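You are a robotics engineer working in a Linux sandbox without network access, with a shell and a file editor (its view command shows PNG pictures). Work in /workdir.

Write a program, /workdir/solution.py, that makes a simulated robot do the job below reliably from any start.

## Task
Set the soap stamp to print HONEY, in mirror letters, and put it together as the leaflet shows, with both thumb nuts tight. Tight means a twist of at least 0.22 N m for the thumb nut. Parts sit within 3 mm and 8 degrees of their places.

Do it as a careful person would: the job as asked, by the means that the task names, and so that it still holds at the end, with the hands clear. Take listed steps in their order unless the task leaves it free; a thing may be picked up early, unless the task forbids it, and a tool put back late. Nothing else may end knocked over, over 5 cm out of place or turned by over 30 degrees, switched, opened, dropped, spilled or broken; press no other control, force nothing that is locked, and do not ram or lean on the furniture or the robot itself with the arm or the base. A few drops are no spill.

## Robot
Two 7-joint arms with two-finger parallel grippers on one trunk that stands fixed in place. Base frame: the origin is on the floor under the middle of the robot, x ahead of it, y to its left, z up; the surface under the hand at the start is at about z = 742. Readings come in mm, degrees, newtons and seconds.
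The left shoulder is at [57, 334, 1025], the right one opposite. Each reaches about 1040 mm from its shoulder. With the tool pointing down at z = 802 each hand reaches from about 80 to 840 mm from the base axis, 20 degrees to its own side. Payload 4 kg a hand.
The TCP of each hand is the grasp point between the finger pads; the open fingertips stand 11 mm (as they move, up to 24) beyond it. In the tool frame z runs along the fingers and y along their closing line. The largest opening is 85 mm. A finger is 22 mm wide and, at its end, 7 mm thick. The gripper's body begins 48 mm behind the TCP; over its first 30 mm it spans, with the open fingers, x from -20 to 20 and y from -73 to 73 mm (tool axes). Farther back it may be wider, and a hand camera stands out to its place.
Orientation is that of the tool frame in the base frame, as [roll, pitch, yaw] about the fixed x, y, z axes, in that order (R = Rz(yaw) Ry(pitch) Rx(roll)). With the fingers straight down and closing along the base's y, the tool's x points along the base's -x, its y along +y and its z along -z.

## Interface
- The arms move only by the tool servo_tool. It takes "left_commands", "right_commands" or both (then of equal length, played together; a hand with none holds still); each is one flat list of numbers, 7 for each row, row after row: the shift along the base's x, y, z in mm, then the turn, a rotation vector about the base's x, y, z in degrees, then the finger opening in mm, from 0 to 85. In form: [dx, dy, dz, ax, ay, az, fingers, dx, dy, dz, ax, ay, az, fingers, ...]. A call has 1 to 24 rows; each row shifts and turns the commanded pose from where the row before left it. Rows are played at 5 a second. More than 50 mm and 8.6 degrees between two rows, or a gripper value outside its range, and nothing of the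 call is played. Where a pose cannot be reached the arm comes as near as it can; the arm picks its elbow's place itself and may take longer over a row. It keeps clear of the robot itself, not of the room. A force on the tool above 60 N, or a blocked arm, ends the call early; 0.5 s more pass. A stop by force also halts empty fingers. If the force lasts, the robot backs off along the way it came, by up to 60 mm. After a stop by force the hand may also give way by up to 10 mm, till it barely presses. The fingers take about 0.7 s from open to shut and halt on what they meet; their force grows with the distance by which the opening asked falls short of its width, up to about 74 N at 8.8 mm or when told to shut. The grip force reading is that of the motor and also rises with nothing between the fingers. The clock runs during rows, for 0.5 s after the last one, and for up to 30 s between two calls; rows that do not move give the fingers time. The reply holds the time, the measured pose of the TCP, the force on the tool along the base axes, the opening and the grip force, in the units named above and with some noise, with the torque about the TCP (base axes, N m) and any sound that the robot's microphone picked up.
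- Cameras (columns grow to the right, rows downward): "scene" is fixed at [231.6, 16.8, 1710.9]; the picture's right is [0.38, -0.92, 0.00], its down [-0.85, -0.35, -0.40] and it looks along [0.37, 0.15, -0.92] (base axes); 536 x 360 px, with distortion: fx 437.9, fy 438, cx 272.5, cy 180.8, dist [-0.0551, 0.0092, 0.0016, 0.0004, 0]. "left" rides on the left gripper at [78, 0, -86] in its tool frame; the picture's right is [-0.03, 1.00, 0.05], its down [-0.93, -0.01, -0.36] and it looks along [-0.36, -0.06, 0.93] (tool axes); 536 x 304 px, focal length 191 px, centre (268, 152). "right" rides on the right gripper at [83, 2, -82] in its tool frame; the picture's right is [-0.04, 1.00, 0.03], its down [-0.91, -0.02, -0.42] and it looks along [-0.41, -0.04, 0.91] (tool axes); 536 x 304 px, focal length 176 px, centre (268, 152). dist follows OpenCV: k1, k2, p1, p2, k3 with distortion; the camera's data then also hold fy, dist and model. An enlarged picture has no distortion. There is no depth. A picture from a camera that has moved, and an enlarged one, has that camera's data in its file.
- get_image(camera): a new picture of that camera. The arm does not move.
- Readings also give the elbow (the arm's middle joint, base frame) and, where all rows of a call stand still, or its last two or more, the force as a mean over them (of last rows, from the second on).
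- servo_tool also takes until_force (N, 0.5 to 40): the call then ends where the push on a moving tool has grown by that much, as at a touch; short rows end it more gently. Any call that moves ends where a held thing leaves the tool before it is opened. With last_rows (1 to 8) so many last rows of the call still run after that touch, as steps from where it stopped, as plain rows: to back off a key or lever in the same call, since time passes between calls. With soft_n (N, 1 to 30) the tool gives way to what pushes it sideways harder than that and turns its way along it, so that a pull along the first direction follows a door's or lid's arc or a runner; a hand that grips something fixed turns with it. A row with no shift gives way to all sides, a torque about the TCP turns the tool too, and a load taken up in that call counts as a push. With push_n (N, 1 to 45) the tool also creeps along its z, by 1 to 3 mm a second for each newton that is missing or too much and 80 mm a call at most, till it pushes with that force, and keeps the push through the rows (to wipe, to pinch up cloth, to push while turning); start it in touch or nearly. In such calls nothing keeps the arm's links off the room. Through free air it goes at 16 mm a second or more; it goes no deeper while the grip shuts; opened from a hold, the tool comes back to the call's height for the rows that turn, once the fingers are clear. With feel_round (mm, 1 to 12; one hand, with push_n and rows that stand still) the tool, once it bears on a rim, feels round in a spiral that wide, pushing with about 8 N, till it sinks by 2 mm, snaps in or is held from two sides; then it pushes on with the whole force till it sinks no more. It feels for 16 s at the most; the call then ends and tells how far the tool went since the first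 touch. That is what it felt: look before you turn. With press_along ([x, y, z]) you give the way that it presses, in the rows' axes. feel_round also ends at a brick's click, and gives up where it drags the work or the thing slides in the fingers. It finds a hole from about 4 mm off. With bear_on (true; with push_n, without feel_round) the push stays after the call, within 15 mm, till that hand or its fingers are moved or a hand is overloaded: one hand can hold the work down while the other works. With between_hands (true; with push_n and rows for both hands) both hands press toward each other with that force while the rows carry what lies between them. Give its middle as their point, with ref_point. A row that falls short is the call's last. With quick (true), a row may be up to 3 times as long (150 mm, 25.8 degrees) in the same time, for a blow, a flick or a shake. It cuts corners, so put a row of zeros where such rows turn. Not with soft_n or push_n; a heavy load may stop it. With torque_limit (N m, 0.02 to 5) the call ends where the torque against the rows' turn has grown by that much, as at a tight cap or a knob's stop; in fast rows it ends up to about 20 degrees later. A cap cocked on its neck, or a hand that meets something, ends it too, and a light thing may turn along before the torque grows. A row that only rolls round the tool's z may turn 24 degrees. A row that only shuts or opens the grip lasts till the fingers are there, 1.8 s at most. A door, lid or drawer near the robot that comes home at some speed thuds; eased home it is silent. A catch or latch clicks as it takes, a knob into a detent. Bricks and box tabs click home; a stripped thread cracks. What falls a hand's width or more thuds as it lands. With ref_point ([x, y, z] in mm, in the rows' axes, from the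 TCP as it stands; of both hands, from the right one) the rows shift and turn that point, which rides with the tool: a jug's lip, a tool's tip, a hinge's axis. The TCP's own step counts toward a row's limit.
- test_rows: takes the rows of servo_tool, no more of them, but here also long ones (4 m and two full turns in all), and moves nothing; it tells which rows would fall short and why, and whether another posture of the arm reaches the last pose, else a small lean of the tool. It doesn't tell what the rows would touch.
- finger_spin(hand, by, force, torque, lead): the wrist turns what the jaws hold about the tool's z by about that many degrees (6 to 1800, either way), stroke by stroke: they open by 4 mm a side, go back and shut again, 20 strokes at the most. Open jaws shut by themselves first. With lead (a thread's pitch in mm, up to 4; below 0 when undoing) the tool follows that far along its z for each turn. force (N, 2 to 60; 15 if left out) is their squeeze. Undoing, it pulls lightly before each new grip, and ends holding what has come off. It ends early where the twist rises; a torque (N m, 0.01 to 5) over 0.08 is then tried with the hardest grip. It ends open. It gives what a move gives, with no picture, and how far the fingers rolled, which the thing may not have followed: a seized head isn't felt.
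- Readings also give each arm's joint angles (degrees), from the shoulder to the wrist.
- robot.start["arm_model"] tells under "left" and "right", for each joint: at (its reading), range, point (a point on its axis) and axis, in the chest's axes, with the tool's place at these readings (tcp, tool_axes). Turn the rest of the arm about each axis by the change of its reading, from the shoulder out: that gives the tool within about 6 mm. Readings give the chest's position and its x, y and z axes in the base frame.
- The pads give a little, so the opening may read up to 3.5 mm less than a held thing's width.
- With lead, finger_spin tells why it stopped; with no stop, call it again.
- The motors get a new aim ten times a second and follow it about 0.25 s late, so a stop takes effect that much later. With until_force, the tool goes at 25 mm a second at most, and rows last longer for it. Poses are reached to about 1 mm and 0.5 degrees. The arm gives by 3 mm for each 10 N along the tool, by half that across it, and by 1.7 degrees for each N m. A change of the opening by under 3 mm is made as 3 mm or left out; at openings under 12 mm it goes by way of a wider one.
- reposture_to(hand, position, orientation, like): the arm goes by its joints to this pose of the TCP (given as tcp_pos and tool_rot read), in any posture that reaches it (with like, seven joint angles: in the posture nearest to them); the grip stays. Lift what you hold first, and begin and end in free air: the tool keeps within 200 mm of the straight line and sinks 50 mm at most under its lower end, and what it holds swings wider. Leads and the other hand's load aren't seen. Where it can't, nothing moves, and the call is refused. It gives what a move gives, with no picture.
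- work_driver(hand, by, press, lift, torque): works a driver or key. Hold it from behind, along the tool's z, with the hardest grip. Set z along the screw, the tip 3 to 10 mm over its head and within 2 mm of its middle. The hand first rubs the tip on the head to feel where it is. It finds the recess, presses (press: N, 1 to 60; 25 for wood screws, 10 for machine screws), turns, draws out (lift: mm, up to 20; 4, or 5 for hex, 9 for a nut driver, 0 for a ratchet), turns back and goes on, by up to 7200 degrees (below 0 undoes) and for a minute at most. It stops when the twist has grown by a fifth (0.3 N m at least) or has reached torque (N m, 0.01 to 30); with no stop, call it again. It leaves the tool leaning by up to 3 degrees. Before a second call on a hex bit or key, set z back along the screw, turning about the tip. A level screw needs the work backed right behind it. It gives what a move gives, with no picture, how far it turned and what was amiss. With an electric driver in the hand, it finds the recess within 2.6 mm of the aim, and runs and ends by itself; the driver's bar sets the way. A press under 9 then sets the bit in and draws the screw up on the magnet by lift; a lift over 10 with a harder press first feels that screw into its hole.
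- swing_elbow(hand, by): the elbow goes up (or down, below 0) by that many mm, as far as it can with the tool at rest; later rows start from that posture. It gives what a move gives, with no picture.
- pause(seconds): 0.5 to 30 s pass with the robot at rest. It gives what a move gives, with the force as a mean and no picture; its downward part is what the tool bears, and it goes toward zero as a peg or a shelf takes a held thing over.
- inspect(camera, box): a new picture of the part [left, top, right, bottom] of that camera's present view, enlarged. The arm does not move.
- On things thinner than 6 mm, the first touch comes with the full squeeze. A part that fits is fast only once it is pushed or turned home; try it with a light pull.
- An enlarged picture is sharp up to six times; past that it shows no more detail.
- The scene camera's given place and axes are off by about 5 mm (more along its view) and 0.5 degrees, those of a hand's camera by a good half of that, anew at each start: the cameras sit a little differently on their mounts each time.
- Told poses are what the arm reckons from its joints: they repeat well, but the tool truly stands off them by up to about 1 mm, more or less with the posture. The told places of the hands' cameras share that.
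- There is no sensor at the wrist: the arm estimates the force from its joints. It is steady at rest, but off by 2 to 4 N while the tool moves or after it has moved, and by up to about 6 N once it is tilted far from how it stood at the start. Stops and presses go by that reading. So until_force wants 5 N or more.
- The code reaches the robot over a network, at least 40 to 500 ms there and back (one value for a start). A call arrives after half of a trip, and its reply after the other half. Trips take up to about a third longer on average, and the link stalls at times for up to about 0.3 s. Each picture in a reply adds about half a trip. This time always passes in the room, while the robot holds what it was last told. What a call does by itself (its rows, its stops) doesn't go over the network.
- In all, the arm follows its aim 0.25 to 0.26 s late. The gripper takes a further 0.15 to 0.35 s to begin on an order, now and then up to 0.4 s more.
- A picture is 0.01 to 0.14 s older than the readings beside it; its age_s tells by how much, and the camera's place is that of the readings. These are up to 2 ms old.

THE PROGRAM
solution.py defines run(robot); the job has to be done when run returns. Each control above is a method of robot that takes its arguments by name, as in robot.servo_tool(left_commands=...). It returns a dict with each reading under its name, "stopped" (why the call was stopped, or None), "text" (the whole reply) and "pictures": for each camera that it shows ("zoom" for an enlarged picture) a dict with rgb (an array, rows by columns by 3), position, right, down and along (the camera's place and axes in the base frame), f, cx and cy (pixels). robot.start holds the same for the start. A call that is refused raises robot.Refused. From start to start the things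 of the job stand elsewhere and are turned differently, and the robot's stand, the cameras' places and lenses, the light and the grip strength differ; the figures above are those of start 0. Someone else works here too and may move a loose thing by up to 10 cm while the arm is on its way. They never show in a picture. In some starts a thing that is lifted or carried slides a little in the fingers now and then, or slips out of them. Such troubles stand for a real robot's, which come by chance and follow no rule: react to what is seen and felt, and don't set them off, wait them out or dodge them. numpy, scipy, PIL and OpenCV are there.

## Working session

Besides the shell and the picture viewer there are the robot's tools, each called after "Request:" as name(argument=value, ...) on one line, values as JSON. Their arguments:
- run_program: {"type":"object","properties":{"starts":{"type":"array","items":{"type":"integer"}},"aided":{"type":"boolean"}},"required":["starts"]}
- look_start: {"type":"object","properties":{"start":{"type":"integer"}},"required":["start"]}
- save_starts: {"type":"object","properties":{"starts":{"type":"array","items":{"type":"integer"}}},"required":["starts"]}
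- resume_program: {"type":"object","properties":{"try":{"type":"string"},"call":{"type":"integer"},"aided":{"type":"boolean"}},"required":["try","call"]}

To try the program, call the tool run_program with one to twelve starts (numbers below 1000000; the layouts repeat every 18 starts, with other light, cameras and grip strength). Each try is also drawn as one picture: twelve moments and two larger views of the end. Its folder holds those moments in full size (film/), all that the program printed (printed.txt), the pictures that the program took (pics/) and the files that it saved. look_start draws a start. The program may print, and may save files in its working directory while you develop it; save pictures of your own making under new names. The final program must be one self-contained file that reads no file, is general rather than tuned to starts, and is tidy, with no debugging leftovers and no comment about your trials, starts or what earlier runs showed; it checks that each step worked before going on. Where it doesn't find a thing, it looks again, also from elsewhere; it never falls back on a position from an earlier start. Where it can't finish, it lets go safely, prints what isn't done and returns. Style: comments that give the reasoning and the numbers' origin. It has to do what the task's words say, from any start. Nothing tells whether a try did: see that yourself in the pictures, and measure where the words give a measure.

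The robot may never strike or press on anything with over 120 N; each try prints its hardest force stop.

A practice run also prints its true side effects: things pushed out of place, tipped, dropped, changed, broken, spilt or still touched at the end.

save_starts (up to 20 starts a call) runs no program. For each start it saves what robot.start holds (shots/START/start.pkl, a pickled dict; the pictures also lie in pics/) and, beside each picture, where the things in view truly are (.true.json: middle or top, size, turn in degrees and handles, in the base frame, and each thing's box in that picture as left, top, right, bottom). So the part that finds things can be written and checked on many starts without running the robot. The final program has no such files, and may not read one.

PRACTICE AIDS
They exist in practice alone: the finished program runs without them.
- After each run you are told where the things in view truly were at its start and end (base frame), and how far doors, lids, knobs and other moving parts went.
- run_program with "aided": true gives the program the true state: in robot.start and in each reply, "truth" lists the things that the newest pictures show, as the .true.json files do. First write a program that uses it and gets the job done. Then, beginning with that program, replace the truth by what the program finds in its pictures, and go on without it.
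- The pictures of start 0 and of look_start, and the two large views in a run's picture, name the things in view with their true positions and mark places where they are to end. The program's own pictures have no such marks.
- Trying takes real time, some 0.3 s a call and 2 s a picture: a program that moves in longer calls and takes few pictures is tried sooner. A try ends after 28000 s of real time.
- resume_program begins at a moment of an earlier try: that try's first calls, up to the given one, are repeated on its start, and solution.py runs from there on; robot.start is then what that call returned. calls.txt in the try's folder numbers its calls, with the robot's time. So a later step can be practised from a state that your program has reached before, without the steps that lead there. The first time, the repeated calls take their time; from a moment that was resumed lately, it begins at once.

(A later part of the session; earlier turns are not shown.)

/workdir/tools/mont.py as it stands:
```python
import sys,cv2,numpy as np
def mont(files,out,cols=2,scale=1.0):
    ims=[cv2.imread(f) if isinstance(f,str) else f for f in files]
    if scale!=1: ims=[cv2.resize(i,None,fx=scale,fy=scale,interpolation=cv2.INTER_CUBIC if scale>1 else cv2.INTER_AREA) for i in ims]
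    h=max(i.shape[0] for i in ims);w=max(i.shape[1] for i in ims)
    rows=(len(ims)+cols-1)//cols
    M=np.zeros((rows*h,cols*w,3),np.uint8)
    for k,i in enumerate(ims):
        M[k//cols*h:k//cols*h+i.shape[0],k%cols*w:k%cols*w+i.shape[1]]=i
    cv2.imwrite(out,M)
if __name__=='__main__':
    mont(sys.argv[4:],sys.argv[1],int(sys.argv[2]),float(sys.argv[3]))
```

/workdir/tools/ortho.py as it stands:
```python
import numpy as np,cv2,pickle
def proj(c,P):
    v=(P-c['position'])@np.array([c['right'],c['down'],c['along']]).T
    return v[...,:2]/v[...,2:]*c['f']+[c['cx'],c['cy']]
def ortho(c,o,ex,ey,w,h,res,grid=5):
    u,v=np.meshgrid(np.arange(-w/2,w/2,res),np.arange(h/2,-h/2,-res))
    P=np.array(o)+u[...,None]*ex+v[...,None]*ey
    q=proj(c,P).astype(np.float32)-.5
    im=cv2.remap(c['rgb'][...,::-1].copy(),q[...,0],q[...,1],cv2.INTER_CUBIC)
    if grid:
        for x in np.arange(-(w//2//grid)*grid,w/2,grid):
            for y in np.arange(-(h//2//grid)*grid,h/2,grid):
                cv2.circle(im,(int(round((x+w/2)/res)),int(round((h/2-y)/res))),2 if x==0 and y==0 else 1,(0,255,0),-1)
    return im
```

View /workdir/pics/a.png

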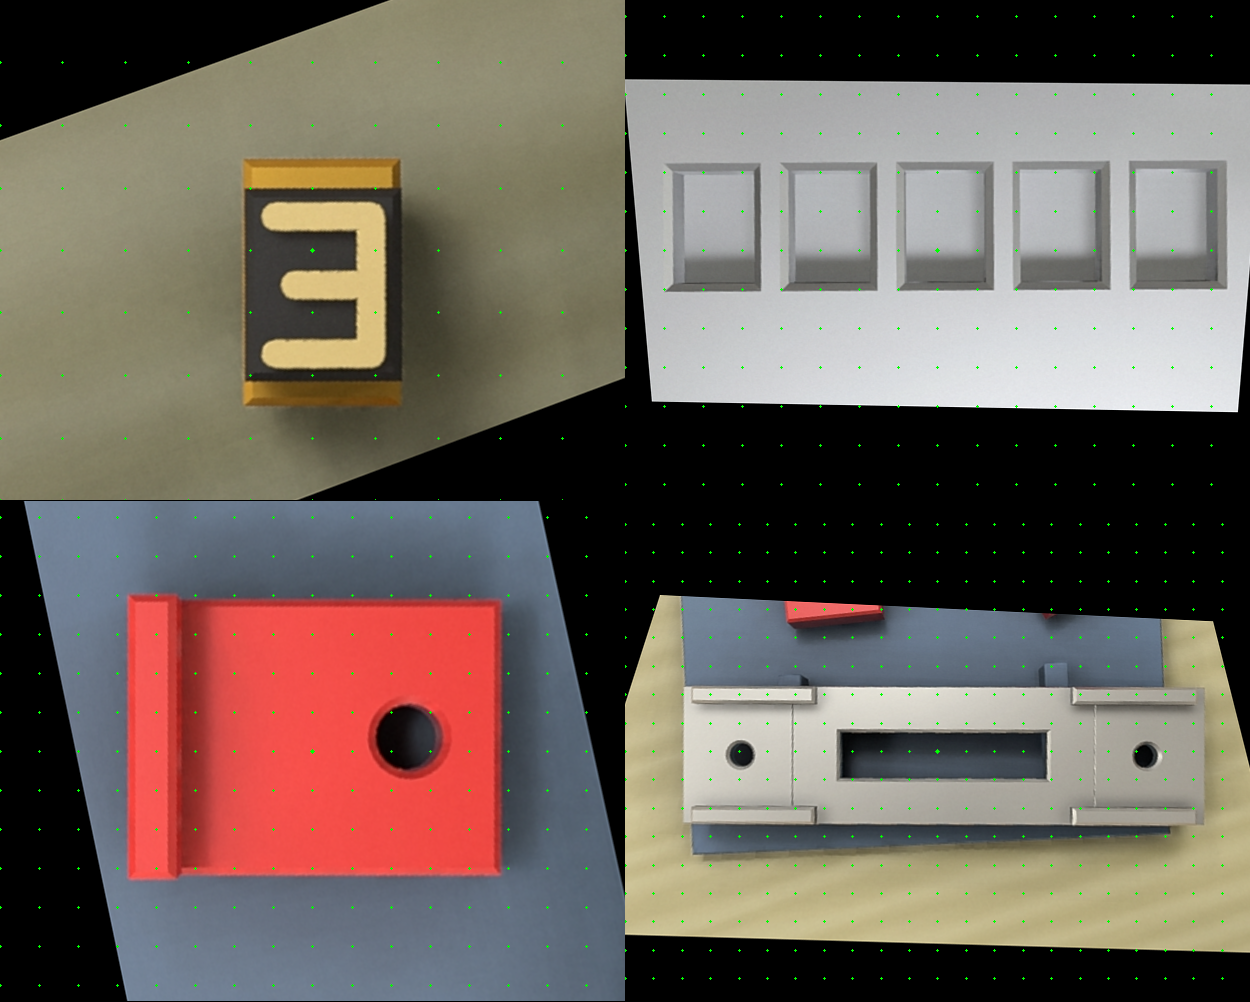

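```bash
cd /workdir && cat > dev/meas.py <<'E'
import numpy as np,cv2,pickle,itertools,sys
sys.path.insert(0,'/workdir/tools')
from mont import mont
from scipy.spatial import ConvexHull
from scipy.spatial.transform import Rotation as Rot
from scipy.optimize import least_squares
np.set_printoptions(precision=2,suppress=True,linewidth=170)
def rot(v): return Rot.from_rotvec(np.radians(v)).as_matrix()
def box(x0,x1,y0,y1,z0,z1,c=0):
    m=np.array([x0+x1,y0+y1,z0+z1])/2;h=np.abs([x1-x0,y1-y0,z1-z0])/2
    S=np.array(list(itertools.product((-1,1),repeat=3)))
    if c==0: return m+S*h
    return np.vstack([m+S*(h-c*(1-e)) for e in np.eye(3)])
def ring(x,y,z,r,n=24,ph=0):
    a=np.arange(n)*2*np.pi/n+ph
    return np.c_[x+r*np.cos(a),y+r*np.sin(a),np.full(n,z)]
def cyl(x,y,r,z0,z1,c=0,n=24):
    if c==0: return np.vstack([ring(x,y,z0,r,n),ring(x,y,z1,r,n)])
    return np.vstack([ring(x,y,z0,r-c,n),ring(x,y,z0+c,r,n),ring(x,y,z1-c,r,n),ring(x,y,z1,r-c,n)])
def rect(x0,x1,y0,y1,z): return np.array([[x0,y0,z],[x1,y0,z],[x1,y1,z],[x0,y1,z]],float)
def topo(solids,loops):
    E=[];PL=[];o=0
    for V in solids:
        h=ConvexHull(V);PL.append(np.unique(np.round(h.equations,5),axis=0))
        for i,(s,nb) in enumerate(zip(h.simplices,h.neighbors)):
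            for k in range(3):
                j=nb[k]
                if j>i and h.equations[i,:3]@h.equations[j,:3]<.9999:
                    a,b=np.delete(s,k);E.append((o+a,o+b,*h.equations[i,:3],*h.equations[j,:3]))
        o+=len(V)
    for V in loops:
        for i in range(len(V) if len(V)>2 else 1):E.append((o+i,o+(i+1)%len(V),0,0,1,0,0,-1))
        o+=len(V)
    return np.array(E),PL
def visible(solids,loops,C,step=1.0):
    E,PL=topo(solids,loops);V=np.vstack(solids+loops)
    a,b=E[:,0].astype(int),E[:,1].astype(int)
    v=C-V[a];k=(v*E[:,2:5]).sum(1)*(v*E[:,5:8]).sum(1)<0
    a,b=a[k],b[k];n=np.maximum(1,np.round(np.linalg.norm(V[a]-V[b],axis=1)/step)).astype(int)
    t=np.concatenate([(np.arange(m)+.5)/m for m in n]);a=np.repeat(a,n);b=np.repeat(b,n)
    P=V[a]+(V[b]-V[a])*t[:,None];ok=np.ones(len(P),bool)
    for pl in PL:
        d0=P@pl[:,:3].T+pl[:,3]+.05;dd=(C-P)@pl[:,:3].T
        with np.errstate(all='ignore'): tt=-d0/dd
        ok&=~(np.maximum(0,np.where(dd<0,tt,-9).max(1))<np.where(dd>0,tt,9).min(1))
    return a[ok],b[ok],t[ok]
def cam(c,cal):
    """cal: shift in camera axes, turn in camera axes, f factor"""
    A=np.array([c['right'],c['down'],c['along']]);U,_,Vt=np.linalg.svd(A);A=U@Vt
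    return np.array(c['position'])+A.T@cal[:3],rot(cal[3:6])@A,c['f']*(1+cal[6]/100),np.array([c['cx'],c['cy']])-.5
def proj(K,P):
    v=(P-K[0])@K[1].T
    return v[...,:2]/v[...,2:]*K[2]+K[3]
def search(c,u,n,rng,thr=4):
    if 'fl' not in c: c['fl']=cv2.GaussianBlur(c['rgb'].astype(np.float32),(0,0),.7)
    d=np.arange(-rng-1,rng+1.01,.5);t=n[:,::-1]*[1,-1]
    pr=0
    for k in (-1.5,0,1.5):
        q=(u[:,None]+k*t[:,None]+d[None,:,None]*n[:,None]).astype(np.float32)
        pr=pr+cv2.remap(c['fl'],q[...,0],q[...,1],cv2.INTER_LINEAR,borderMode=cv2.BORDER_REPLICATE)/3
    g=np.linalg.norm(pr[:,2:]-pr[:,:-2],axis=2);d=d[1:-1]
    pk=(g[:,1:-1]>=g[:,2:])&(g[:,1:-1]>g[:,:-2])
    sc=pk*np.sqrt(g[:,1:-1])*np.exp(-.5*(d[1:-1]/(.7*rng))**2)
    i=sc.argmax(1)+1;r=np.arange(len(u));a,b,e=g[r,i-1],g[r,i],g[r,i+1]
    off=d[i]+.25*(a-e)/np.minimum(a-2*b+e,-1e-6)
    H,W=c['rgb'].shape[:2]
    ok=(sc.max(1)>0)&(b>thr)&(u[:,0]>3)&(u[:,0]<W-4)&(u[:,1]>3)&(u[:,1]<H-4)
    return u+off[:,None]*n,ok
def fit(views,model,camf,x,free,ranges=(3,2,1,.6,.5),step=1.0,prior={},quiet=False):
    """model(x,view)->(solids,loops) in world; camf(x,view)->K; ranges in mm"""
    x=dict(x)
    for rg in ranges:
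        M=[]
        for c in views:
            S,Lp=model(x,c);K=camf(x,c);a,b,t=visible(S,Lp,K[0],step);V=np.vstack(S+Lp)
            P=V[a]+(V[b]-V[a])*t[:,None];u=proj(K,P);tg=proj(K,V[b])-proj(K,V[a]);tg/=np.linalg.norm(tg,axis=1)[:,None]+1e-9
            n=tg[:,::-1]*[1,-1];ppm=K[2]/((P-K[0])@K[1][2]).mean()
            q,ok=search(c,u,n,max(1.5,np.round(rg*ppm*2)/2))
            M.append((c,a[ok],b[ok],t[ok],q[ok],n[ok],ppm))
        def res(v,split=False):
            y=dict(x);y.update(zip(free,v));out=[]
            for c,a,b,t,q,n,ppm in M:
                S,Lp=model(y,c);V=np.vstack(S+Lp)
                out.append(((proj(camf(y,c),V[a]+(V[b]-V[a])*t[:,None])-q)*n).sum(1)/ppm)
            if split: return out
            return np.concatenate(out+[[(y[k]-m)/s*.3 for k,(m,s) in prior.items()]])
        r=least_squares(res,[x[k] for k in free],loss='cauchy',f_scale=rg/4,diff_step=None,max_nfev=6,x_scale='jac')
        x.update(zip(free,r.x))
    if not quiet:
        print('mad',np.array([np.median(np.abs(o)) if len(o) else -1 for o in res(r.x,True)]))
        print({k:round(float(x[k]),3) for k in free})
    return x
def draw(c,model,camf,x,sc=1,step=1.0):
    S,Lp=model(x,c);K=camf(x,c);a,b,t=visible(S,Lp,K[0],step);V=np.vstack(S+Lp)
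    im=cv2.resize(c['rgb'][...,::-1],None,fx=sc,fy=sc,interpolation=cv2.INTER_CUBIC)
    for u in np.round((proj(K,V[a]+(V[b]-V[a])*t[:,None])+.5)*sc-.5).astype(int):
        if 0<=u[0]<im.shape[1] and 0<=u[1]<im.shape[0]: im[u[1],u[0]]=(0,255,0)
    return im
def place(SL,R,p,s): return [[V*s@R.T+p for V in G] for G in SL]
def base(x,c):
    S=[box(-100,100,-x['W'],x['W'],-x['H'],0,x['c'])]+[cyl(k*x['sx'],0,x['sr'],-2,x['sh'],x['sc']) for k in (-1,1)]
    Lp=[rect(x['ox']+i*x['pitch']-x['px'],x['ox']+i*x['pitch']+x['px'],x['oy']-x['py'],x['oy']+x['py'],0) for i in range(-2,3)]
    return place((S,Lp),rot([0,0,x['yaw']]),np.array([x['x'],x['y'],x['z']]),x['s'])
CK=['tx','ty','tz','rx','ry','rz','f']
def camf(x,c): return cam(c,np.array([x.get(c['hand'][0]+k,0) for k in CK]))
E
cat > dev/m1.py <<'E'
from meas import *
L=pickle.load(open('../runs/006_start0/log.pkl','rb'))
V=[c for c in L if c['tag']=='base' and c['hand']=='left']
x=dict(W=40,H=20,c=.6,sx=74,sr=4,sh=40,sc=.8,pitch=15,px=6.3,py=8.3,ox=0,oy=0,x=576,y=135,z=762,yaw=-91,s=1.015)
for h in 'lr': x.update({h+k:0. for k in CK})
cal=['l'+k for k in CK[:6]]
x=fit(V[::2],base,camf,x,cal+['x','y','z','yaw'],(6,4,2),3)
x=fit(V,base,camf,x,cal+['x','y','z','yaw','lf','W','H','sx','sr','sh','pitch','px','py','ox','oy'],(2,1,.6),2)
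pickle.dump(x,open('x0.pkl','wb'))
mont([draw(V[i],base,camf,x) for i in (0,1,4,12,22,23)],'../pics/a.png',3)
for i in range(0,len(V),2):
    y=fit(V[i:i+2],base,camf,x,['x','y','z','yaw'],(1,.5),2,quiet=True);print(i//2,np.array([y[k]-x[k] for k in ('x','y','z','yaw')]))
E
cd dev && time python3 m1.py
```

```text
mad [0.22 0.25 0.34 0.23 0.23 0.3  0.35 0.25 0.19 0.34 0.3  0.41 0.21 0.24 0.29 0.17 0.22]
{'ltx': -0.333, 'lty': -0.86, 'ltz': -6.749, 'lrx': -0.017, 'lry': -0.14, 'lrz': -0.014, 'x': 576.221, 'y': 134.406, 'z': 762.438, 'yaw': -90.715}
mad [0.11 0.07 0.17 0.1  0.16 0.11 0.27 0.21 0.15 0.13 0.24 0.19 0.36 0.24 0.24 0.24 0.13 0.09 0.27 0.22 0.22 0.33 0.2  0.28 0.21 0.14 0.19 0.19 0.25 0.1  0.15 0.15 0.12
 0.08]
{'ltx': -0.12, 'lty': -1.189, 'ltz': -6.76, 'lrx': 0.031, 'lry': -0.066, 'lrz': -0.106, 'x': 576.329, 'y': 134.499, 'z': 762.463, 'yaw': -90.809, 'lf': 0.152, 'W': 39.782, 'H': 21.284, 'sx': 74.62, 'sr': 3.819, 'sh': 39.163, 'pitch': 15.014, 'px': 5.792, 'py': 8.277, 'ox': 0.434, 'oy': -0.243}
0 [-0.02  0.07 -0.09 -0.01]
1 [-0.08 -0.06 -0.76 -0.01]
2 [ 0.18 -0.07 -0.04  0.03]
3 [-0.25  0.19  0.08  0.02]
4 [ 0.11  0.14  0.02 -0.05]
5 [ 0.23 -0.04  0.34  0.06]
6 [-0.29 -0.14  0.57  0.02]
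7 [ 0.19 -0.19 -0.5   0.14]
8 [-0.02  0.    0.29  0.02]
9 [ 0.19  0.31  0.37 -0.01]
10 [ 0.02 -0.4  -0.06  0.04]
11 [-0.26 -0.34  0.07  0.03]
12 [-0.09 -0.28  0.23 -0.03]
13 [ 0.22 -0.08  0.09  0.02]
14 [-0.07  0.02  0.09  0.03]
15 [-0.   -0.22  0.27  0.07]
16 [-0.05 -0.08  0.04 -0.01]
real	0m6.444s
user	0m8.349s
sys	0m0.251s
```

View /workdir/pics/a.png

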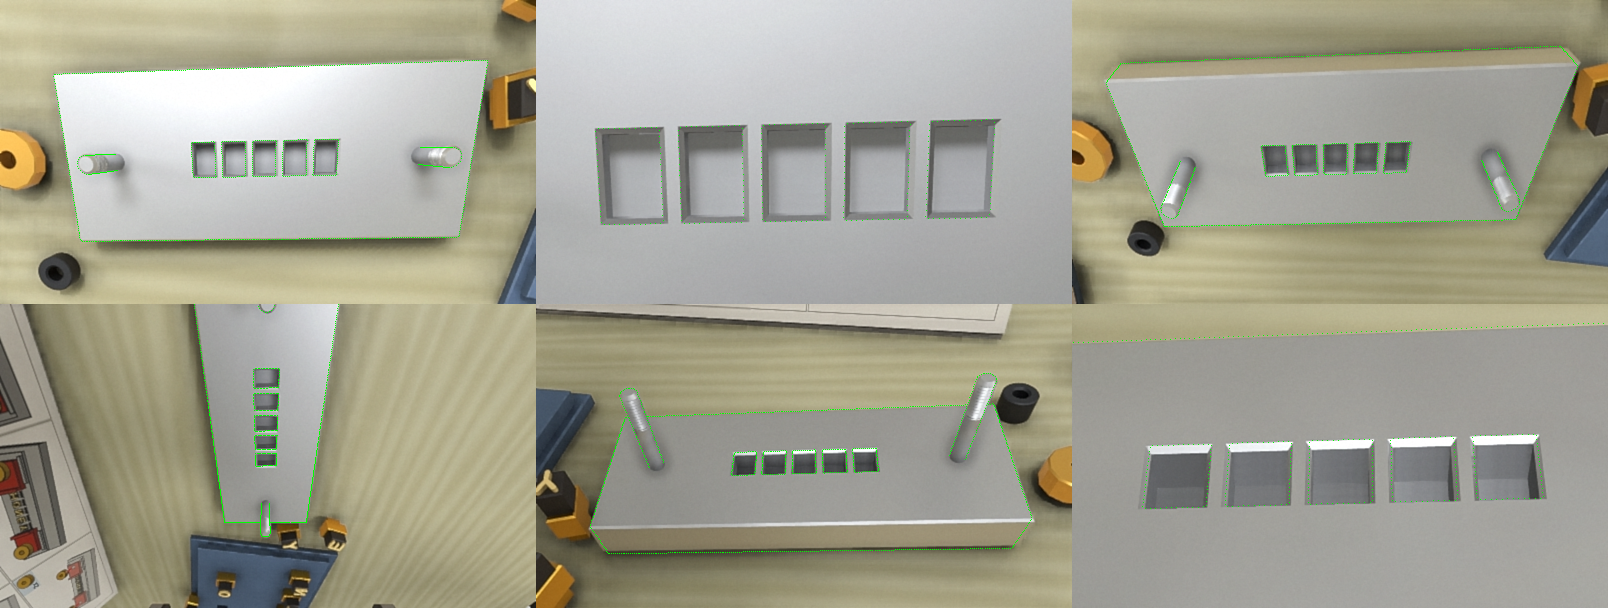

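```bash
cd /workdir/dev && cat >> meas.py <<'E'
def base(x,c):
    S=[box(-100,100,-x['W'],x['W'],-x['H'],0,x['c'])]+[cyl(k*x['sx'],0,x['sr'],-2,x['sh'],x['sc']) for k in (-1,1)]
    Lp=[rect(x['ox']+i*x['pitch']-x['px'],x['ox']+i*x['pitch']+x['px'],x['oy']-x['py'],x['oy']+x['py'],0) for i in range(-2,3)]
    return place((S,Lp),rot([0,0,x['yaw']]),np.array([x['x'],x['y'],x['z']]),x['s'])
E
cat > m2.py <<'E'
from meas import *
from ortho import ortho
L=pickle.load(open('../runs/006_start0/log.pkl','rb'))
x=pickle.load(open('x0.pkl','rb'));x.update(px=6.3,py=8.3,ox=0,oy=0,sx=75,pitch=15,W=40,H=20,lf=0,sh=40,sr=4,c=1)
V=[c for c in L if c['tag']=='base' and c['hand']=='left']
cal=['l'+k for k in CK[:6]]
x=fit(V,base,camf,x,cal+['x','y','z','yaw','s','c'],(.6,.5,.4),2)
x=fit(V,base,camf,x,cal+['x','y','z','yaw','s','c','lf','W','H','sx','sr','sh','px','py','ox','oy','sc'],(.5,.4),2)
VR=[c for c in L if c['tag']=='base' and c['hand']=='right']
x['rtz']=-6
x=fit(VR[::2],base,camf,x,['r'+k for k in CK[:6]],(6,4,2,1),3)
x=fit(VR,base,camf,x,['r'+k for k in CK[:7]],(.6,.5,.4),3)
pickle.dump(x,open('x1.pkl','wb'))
F=[c for c in L if c['tag']=='fing']
ims=[]
for c in [F[i] for i in (0,1,6,8)]:
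    K=camf(x,c);d=dict(c,position=K[0],right=K[1][0],down=K[1][1],along=K[1][2],f=K[2])
    yo=0 if c['w']<50 else (c['w']/2*(-1 if c is F[0] else 1))
    ims.append(ortho(d,c['p']+c['R']@[11,yo,0],c['R'][:,1],c['R'][:,2],50,70,.125))
mont(ims,'../pics/a.png',4)
mont([F[i]['rgb'][...,::-1] for i in (0,1,6,9,10,15)],'../pics/b.png',3)
E
python3 m2.py
```

```text
mad [0.16 0.12 0.18 0.14 0.17 0.17 0.24 0.23 0.19 0.11 0.28 0.12 0.29 0.09 0.29 0.12 0.16 0.15 0.33 0.06 0.19 0.27 0.16 0.19 0.21 0.24 0.26 0.08 0.16 0.14 0.16 0.17 0.18
 0.12]
{'ltx': -0.403, 'lty': -1.5, 'ltz': -4.571, 'lrx': -0.041, 'lry': -0.256, 'lrz': 0.168, 'x': 576.2, 'y': 134.558, 'z': 762.869, 'yaw': -90.494, 's': 1.007, 'c': 1.533}
mad [0.09 0.07 0.14 0.05 0.14 0.06 0.27 0.2  0.15 0.14 0.21 0.16 0.3  0.13 0.1  0.14 0.14 0.03 0.21 0.21 0.21 0.17 0.09 0.16 0.22 0.14 0.15 0.09 0.38 0.1  0.11 0.08 0.08
 0.03]
{'ltx': -0.405, 'lty': -1.933, 'ltz': -5.153, 'lrx': 0.056, 'lry': -0.336, 'lrz': 0.379, 'x': 576.403, 'y': 134.373, 'z': 762.551, 'yaw': -90.189, 's': 1.011, 'c': 1.504, 'lf': 0.371, 'W': 39.745, 'H': 19.828, 'sx': 74.635, 'sr': -28298.538, 'sh': 85.115, 'px': 6.241, 'py': 8.239, 'ox': -0.121, 'oy': -0.29, 'sc': -28255.416}/workdir/dev/meas.py:77: RuntimeWarning: Mean of empty slice.
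  n=tg[:,::-1]*[1,-1];ppm=K[2]/((P-K[0])@K[1][2]).mean()
numpy/_core/_methods.py:144: RuntimeWarning: invalid value encountered in scalar divide
  ret = ret.dtype.type(ret / rcount)
Traceback (most recent call last):
  File "/workdir/dev/m2.py", line 11, in <module>
    x=fit(VR[::2],base,camf,x,['r'+k for k in CK[:6]],(6,4,2,1),3)
  File "/workdir/dev/meas.py", line 78, in fit
    q,ok=search(c,u,n,max(1.5,np.round(rg*ppm*2)/2))
         ~~~~~~^^^^^^^^^^^^^^^^^^^^^^^^^^^^^^^^^^^^^
  File "/workdir/dev/meas.py", line 60, in search
    pr=pr+cv2.remap(c['fl'],q[...,0],q[...,1],cv2.INTER_LINEAR,borderMode=cv2.BORDER_REPLICATE)/3
          ~~~~~~~~~^^^^^^^^^^^^^^^^^^^^^^^^^^^^^^^^^^^^^^^^^^^^^^^^^^^^^^^^^^^^^^^^^^^^^^^^^^^^
cv2.error: OpenCV(4.12.0) /io/opencv/modules/imgproc/src/imgwarp.cpp:1703: error: (-215:Assertion failed) !_map1.empty() in function 'remap'
```

View /workdir/pics/a.png

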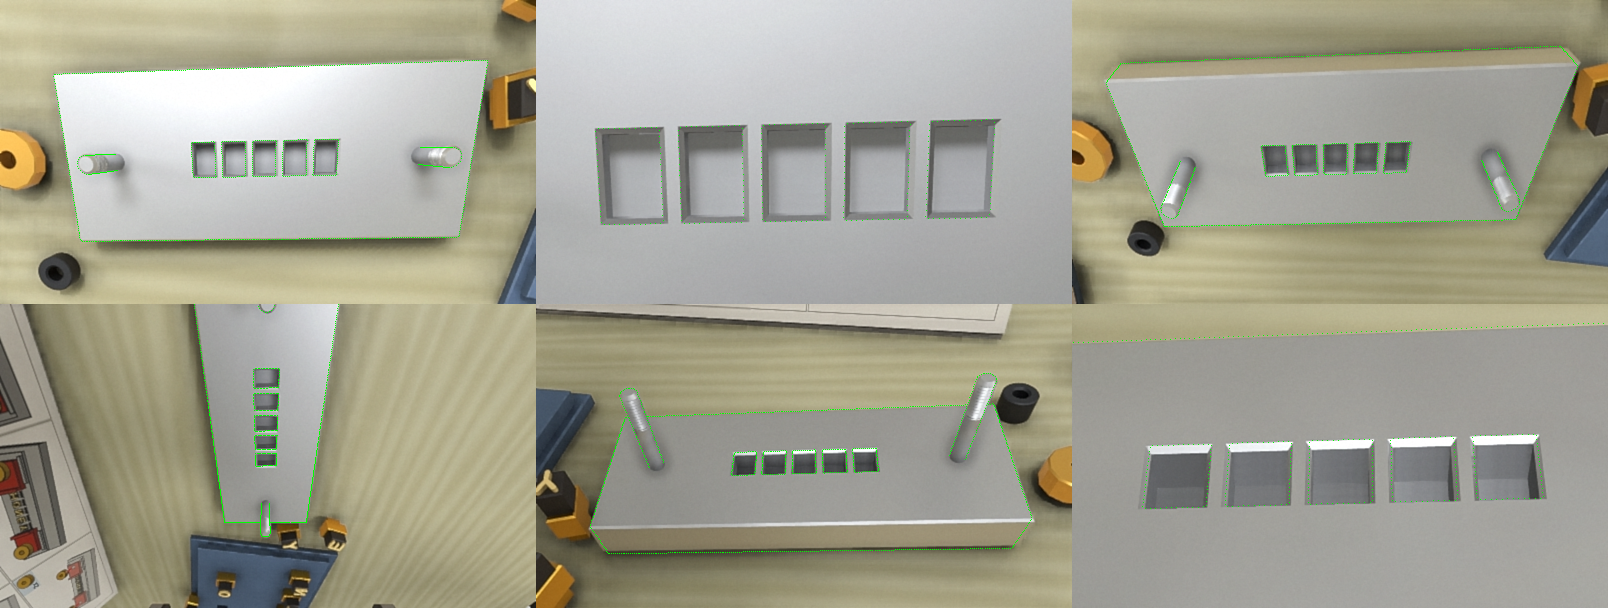

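View /workdir/pics/b.png

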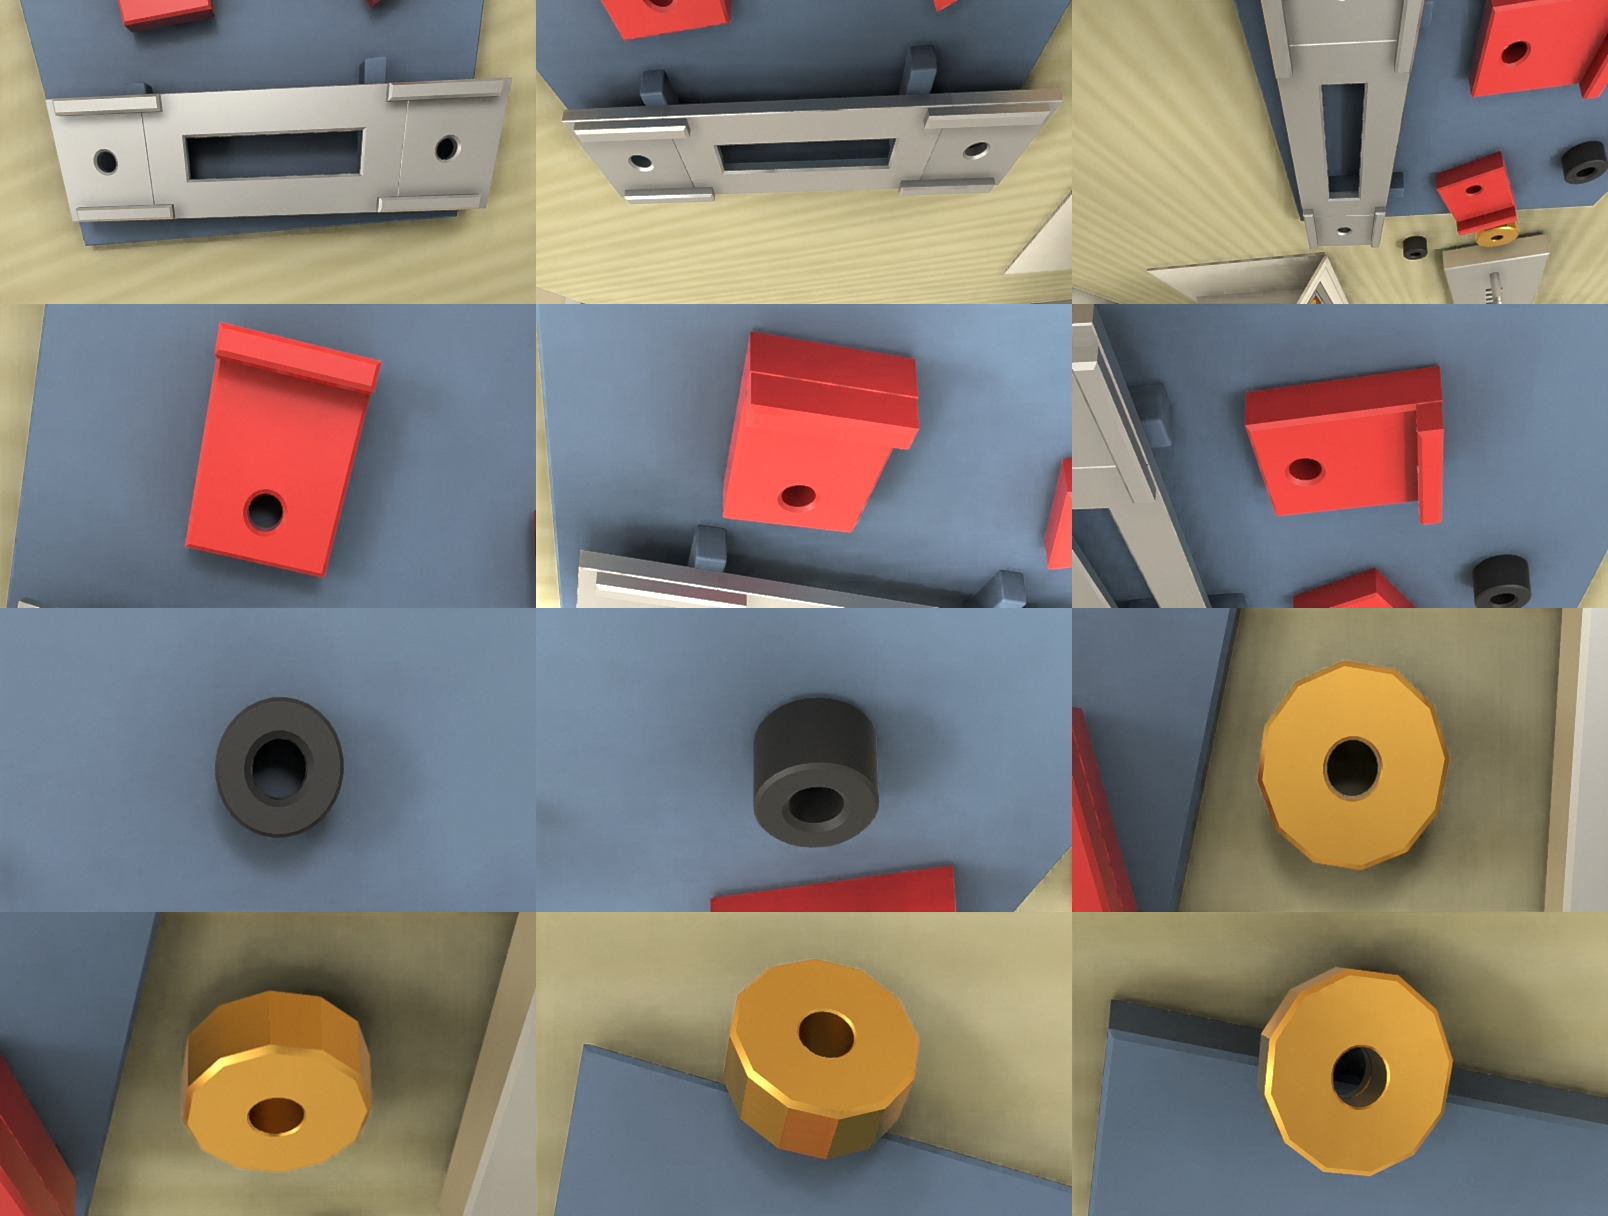

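```bash
cd /workdir/dev && rm -f ../pics/*.png && sed -i 's/return np.concatenate(out+\[\[(y\[k\]-m)\/s\*.3 for k,(m,s) in prior.items()\]\])/return np.concatenate(out+[[(y[k]-m)\/s*.3 for k,(m,s) in prior.items()],np.repeat([(y[k]-x[k])*.03 for k in free],100)])/' meas.py && sed -i "s/print('mad',np.array(\[np.median(np.abs(o)) if len(o) else -1 for o in res(r.x,True)\]))/print('mad',np.median(np.abs(np.concatenate(res(r.x,True)))))/" meas.py && python3 m2.py && python3 ../tools/mont.py ../pics/c.png 1 1 ../pics/a.png ../pics/b.png
```

```text
mad 0.18749175299251442
{'ltx': -0.412, 'lty': -1.468, 'ltz': -4.657, 'lrx': -0.04, 'lry': -0.263, 'lrz': 0.182, 'x': 576.201, 'y': 134.558, 'z': 762.868, 'yaw': -90.478, 's': 1.008, 'c': 1.531}
mad 0.1667846727516513
{'ltx': -0.214, 'lty': -2.074, 'ltz': -4.053, 'lrx': -0.0, 'lry': -0.16, 'lrz': -0.005, 'x': 576.316, 'y': 134.503, 'z': 762.711, 'yaw': -90.701, 's': 1.005, 'c': 1.449, 'lf': 0.213, 'W': 39.801, 'H': 19.97, 'sx': 74.416, 'sr': 3.858, 'sh': 40.351, 'px': 6.256, 'py': 8.254, 'ox': -0.039, 'oy': -0.251, 'sc': 2.096}
mad 0.31254201619600813
{'rtx': -2.526, 'rty': 2.576, 'rtz': -5.793, 'rrx': -0.159, 'rry': 0.096, 'rrz': -0.027}
mad 0.24894563486198473
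{'rtx': -3.293, 'rty': 2.306, 'rtz': -8.671, 'rrx': -0.098, 'rry': -0.1, 'rrz': -0.044, 'rf': 1.324}
```

View /workdir/pics/c.png

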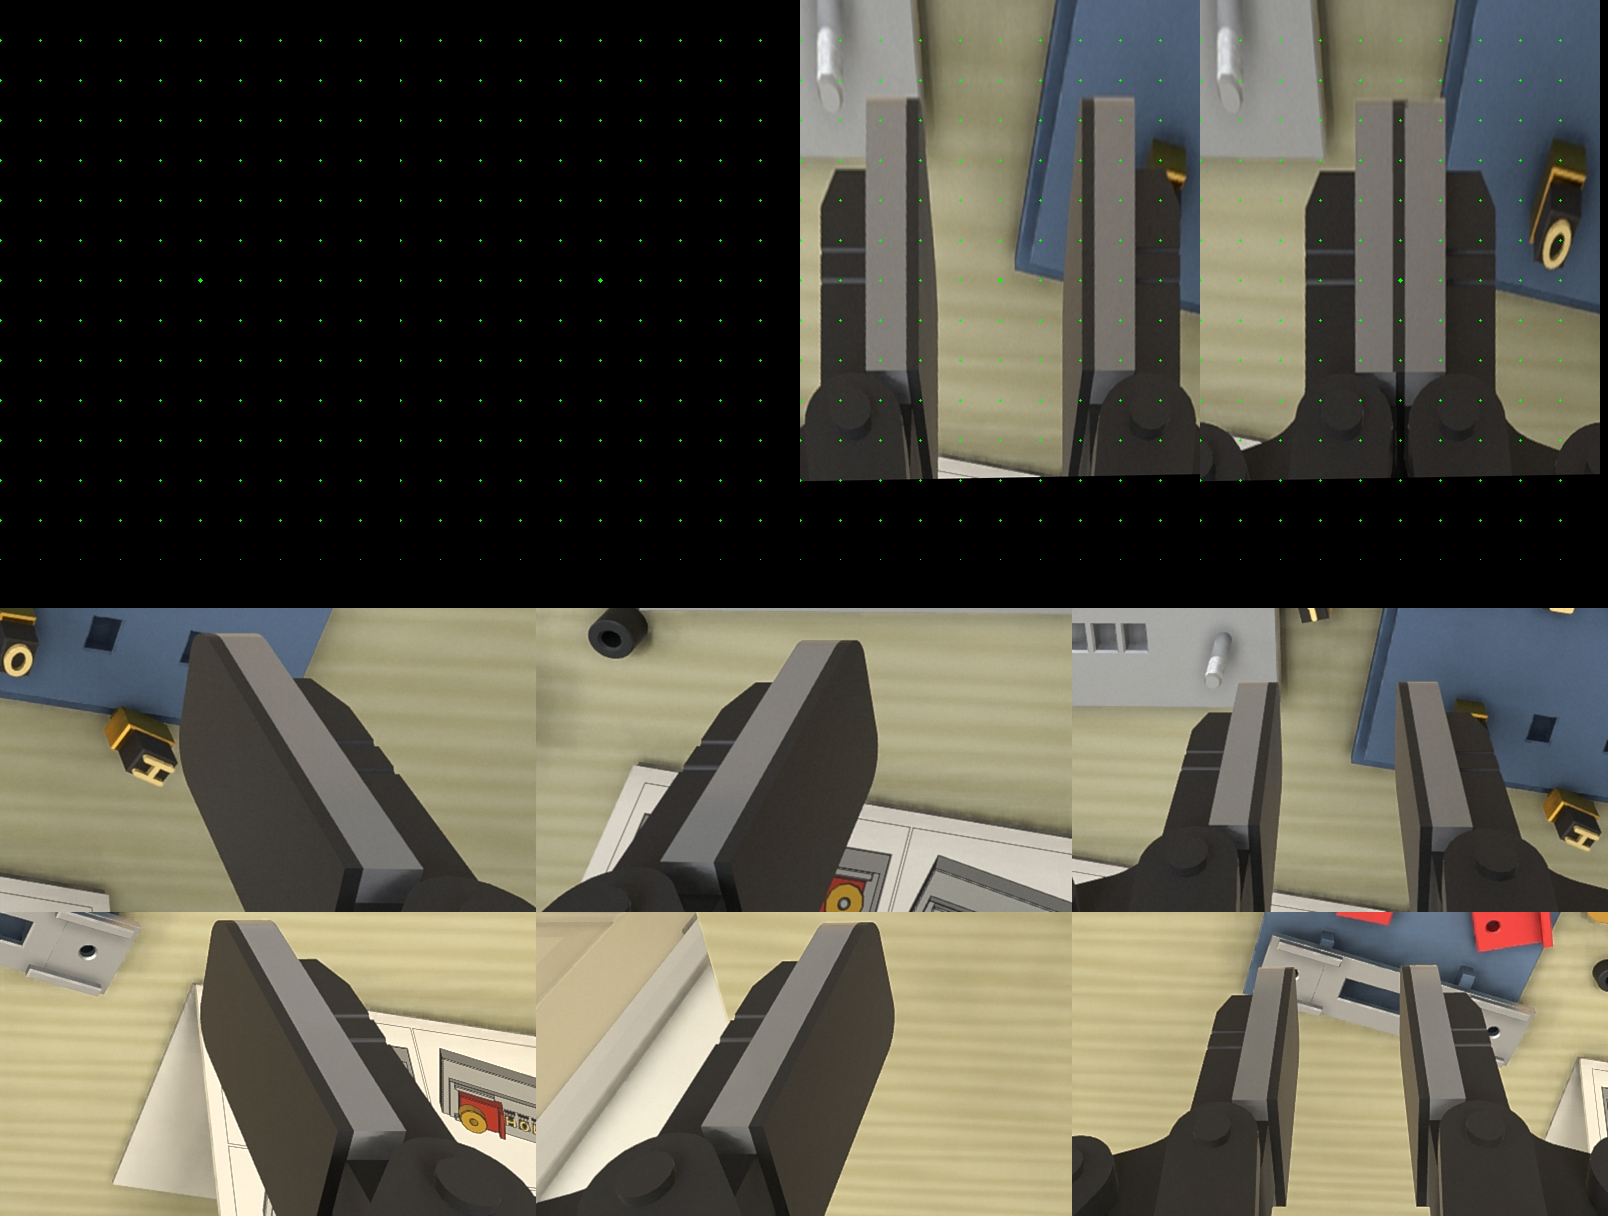

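```bash
cd /workdir/dev && cat >> meas.py <<'E'
def tipz(w): return np.sqrt(57.49**2-(w/2-5.7)**2)-44
def fing(x,c):
    w=c['w'];t=tipz(w)+x['t0']+x.get('dz%d'%round(w),0);Lp=[];S=[box(-1,1,-1,1,-200,-199)]
    for k in (-1,1):
        y0=k*(w/2+x['y0']);y1=k*(w/2+x['y1']);y2=k*(w/2+x['y2']);X=x['X'];b=t-x['len'];e=k*x['flex']
        Lp+=[np.array([[X,y1,b+1],[X,y1+e,t-5]]),np.array([[X,y2,b+1],[X,y2+e,t-5]]),np.array([[X,y1+k*.5,b],[X,y2-k*.5,b]])]
        r=x['r']
        Lp+=[np.array([[X-r+r*.85,y1+e,t-r+r*.53],[X-r+r*.85,y2+e-k*.5,t-r+r*.53]])]
        if w>25: Lp+=[np.array([[X-5,y0+e,t],[-X+5,y0+e,t]]),np.array([[-X,y0,b+2],[-X,y0+e,t-5]])]
    return place((S,Lp),c['R'],c['p'],1)
def both(x,c): return fing(x,c) if c['tag']=='fing' else base(x,c)
E
cat > m3.py <<'E'
from meas import *
L=pickle.load(open('../runs/006_start0/log.pkl','rb'))
x=pickle.load(open('x1.pkl','rb'));x.update(px=6.3,py=8.3,ox=0,oy=0,sx=75,pitch=15,W=40,H=20,lf=0,rf=0,sh=40,sr=4,c=1,sc=1,rtz=-6)
x.update(t0=10.8,y0=0,y1=1.4,y2=6.5,X=11,len=35.7,r=3,flex=0)
F=[c for c in L if c['tag']=='fing' and c['w']>5]
cal=[h+k for h in 'lr' for k in CK[:6]]
x=fit(F,fing,camf,x,[h+k for h in 'lr' for k in CK[:3]],(2,1,.5),.5)
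x=fit(F,fing,camf,x,cal+['y0','y1','y2','X','len','r'],(.6,.4,.3,.3),.5)
V=[c for c in L if c['tag']=='base']
x=fit(F*3+V,both,camf,x,cal+['y0','y1','y2','X','len','r','t0','flex','x','y','z','yaw','s','c','px','py','sx','W'],(.6,.4,.4),1.5)
pickle.dump(x,open('x2.pkl','wb'))
for i in range(0,len(V),2):
  try:
    y=fit(V[i:i+2],base,camf,x,['x','y','z','yaw'],(.7,.4),2,quiet=True);print(i//2,np.array([y[k]-x[k] for k in ('x','y','z','yaw')]),end='; ')
  except Exception: pass
mont([draw(F[i],fing,camf,x) for i in (0,1,6,8,9,14)],'../pics/a.png',3)
E
python3 m3.py
```

```text
mad 0.05527683673549966
{'ltx': -0.203, 'lty': -1.734, 'ltz': -3.696, 'rtx': -1.986, 'rty': 2.073, 'rtz': -6.668}
mad 0.023476959782595667
{'ltx': -0.342, 'lty': -1.145, 'ltz': -5.305, 'lrx': -0.005, 'lry': -0.207, 'lrz': -0.055, 'rtx': -1.695, 'rty': 2.703, 'rtz': -8.106, 'rrx': -0.1, 'rry': 0.128, 'rrz': 0.127, 'y0': -0.08, 'y1': 1.493, 'y2': 6.547, 'X': 10.908, 'len': 37.328, 'r': 4.733}
mad 0.18025688716581198
{'ltx': -0.276, 'lty': -0.909, 'ltz': -5.6, 'lrx': -0.099, 'lry': -0.146, 'lrz': 0.001, 'rtx': -1.282, 'rty': 2.597, 'rtz': -8.273, 'rrx': 0.0, 'rry': 0.35, 'rrz': 0.168, 'y0': -0.079, 'y1': 1.492, 'y2': 6.546, 'X': 10.914, 'len': 37.358, 'r': 4.691, 't0': 10.613, 'flex': 0.015, 'x': 576.107, 'y': 134.534, 'z': 762.943, 'yaw': -90.697, 's': 1.012, 'c': 1.196, 'px': 6.23, 'py': 8.215, 'sx': 74.429, 'W': 39.742}
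0 [ 0.1   0.05 -0.17  0.02]; 1 [-0.2  -0.03 -0.58  0.02]; 2 [-0.09 -0.09  0.21 -0.02]; 3 [-0.04  0.19  0.2   0.04]; 4 [ 0.25  0.12 -0.08 -0.06]; 5 [ 0.4  -0.04  0.34  0.07]; 6 [-0.06 -0.26  0.77  0.02]; 7 [ 0.26 -0.25 -0.92  0.06]; 8 [0.13 0.03 0.2  0.03]; 9 [0.21 0.4  0.14 0.08]; 10 [-0.34 -0.34  0.51 -0.04]; 11 [-0.44 -0.3   0.17 -0.11]; 12 [-0.03 -0.25  0.15  0.06]; 13 [ 0.33 -0.07  0.17  0.01]; 14 [ 0.12 -0.04  0.14 -0.03]; 15 [ 0.15 -0.19  0.25  0.06]; 16 [ 0.09 -0.11 -0.    0.02]; 17 [-0.05  0.11 -0.34  0.1 ]; 18 [-0.2  -0.14 -0.19  0.12]; 19 [-0.9  -0.43  0.23 -0.03]; 20 [-0.12 -0.2   0.23 -0.04]; 21 [-0.21 -0.09  0.21  0.01]; 22 [-0.15 -0.04  0.58  0.1 ]; 23 [-0.12  0.38  0.28  0.01]; 24 [-0.09  0.49  0.24  0.03]; 25 [ 0.01  0.52 -0.04 -0.01]; 26 [-0.46 -0.08  1.3   0.04]; 27 [-0.51 -0.13  1.32  0.03]; 28 [-0.69 -0.27  1.21  0.05]; 29 [-0.21  0.46 -0.53 -0.08]; 30 [-1.46  0.15  0.38 -0.01]; 31 [-1.35 -0.08  0.14  0.14]; 32 [-0.07  0.18  0.75  0.08]; 33 [ 0.29 -0.27 -0.7   0.04]; 
```

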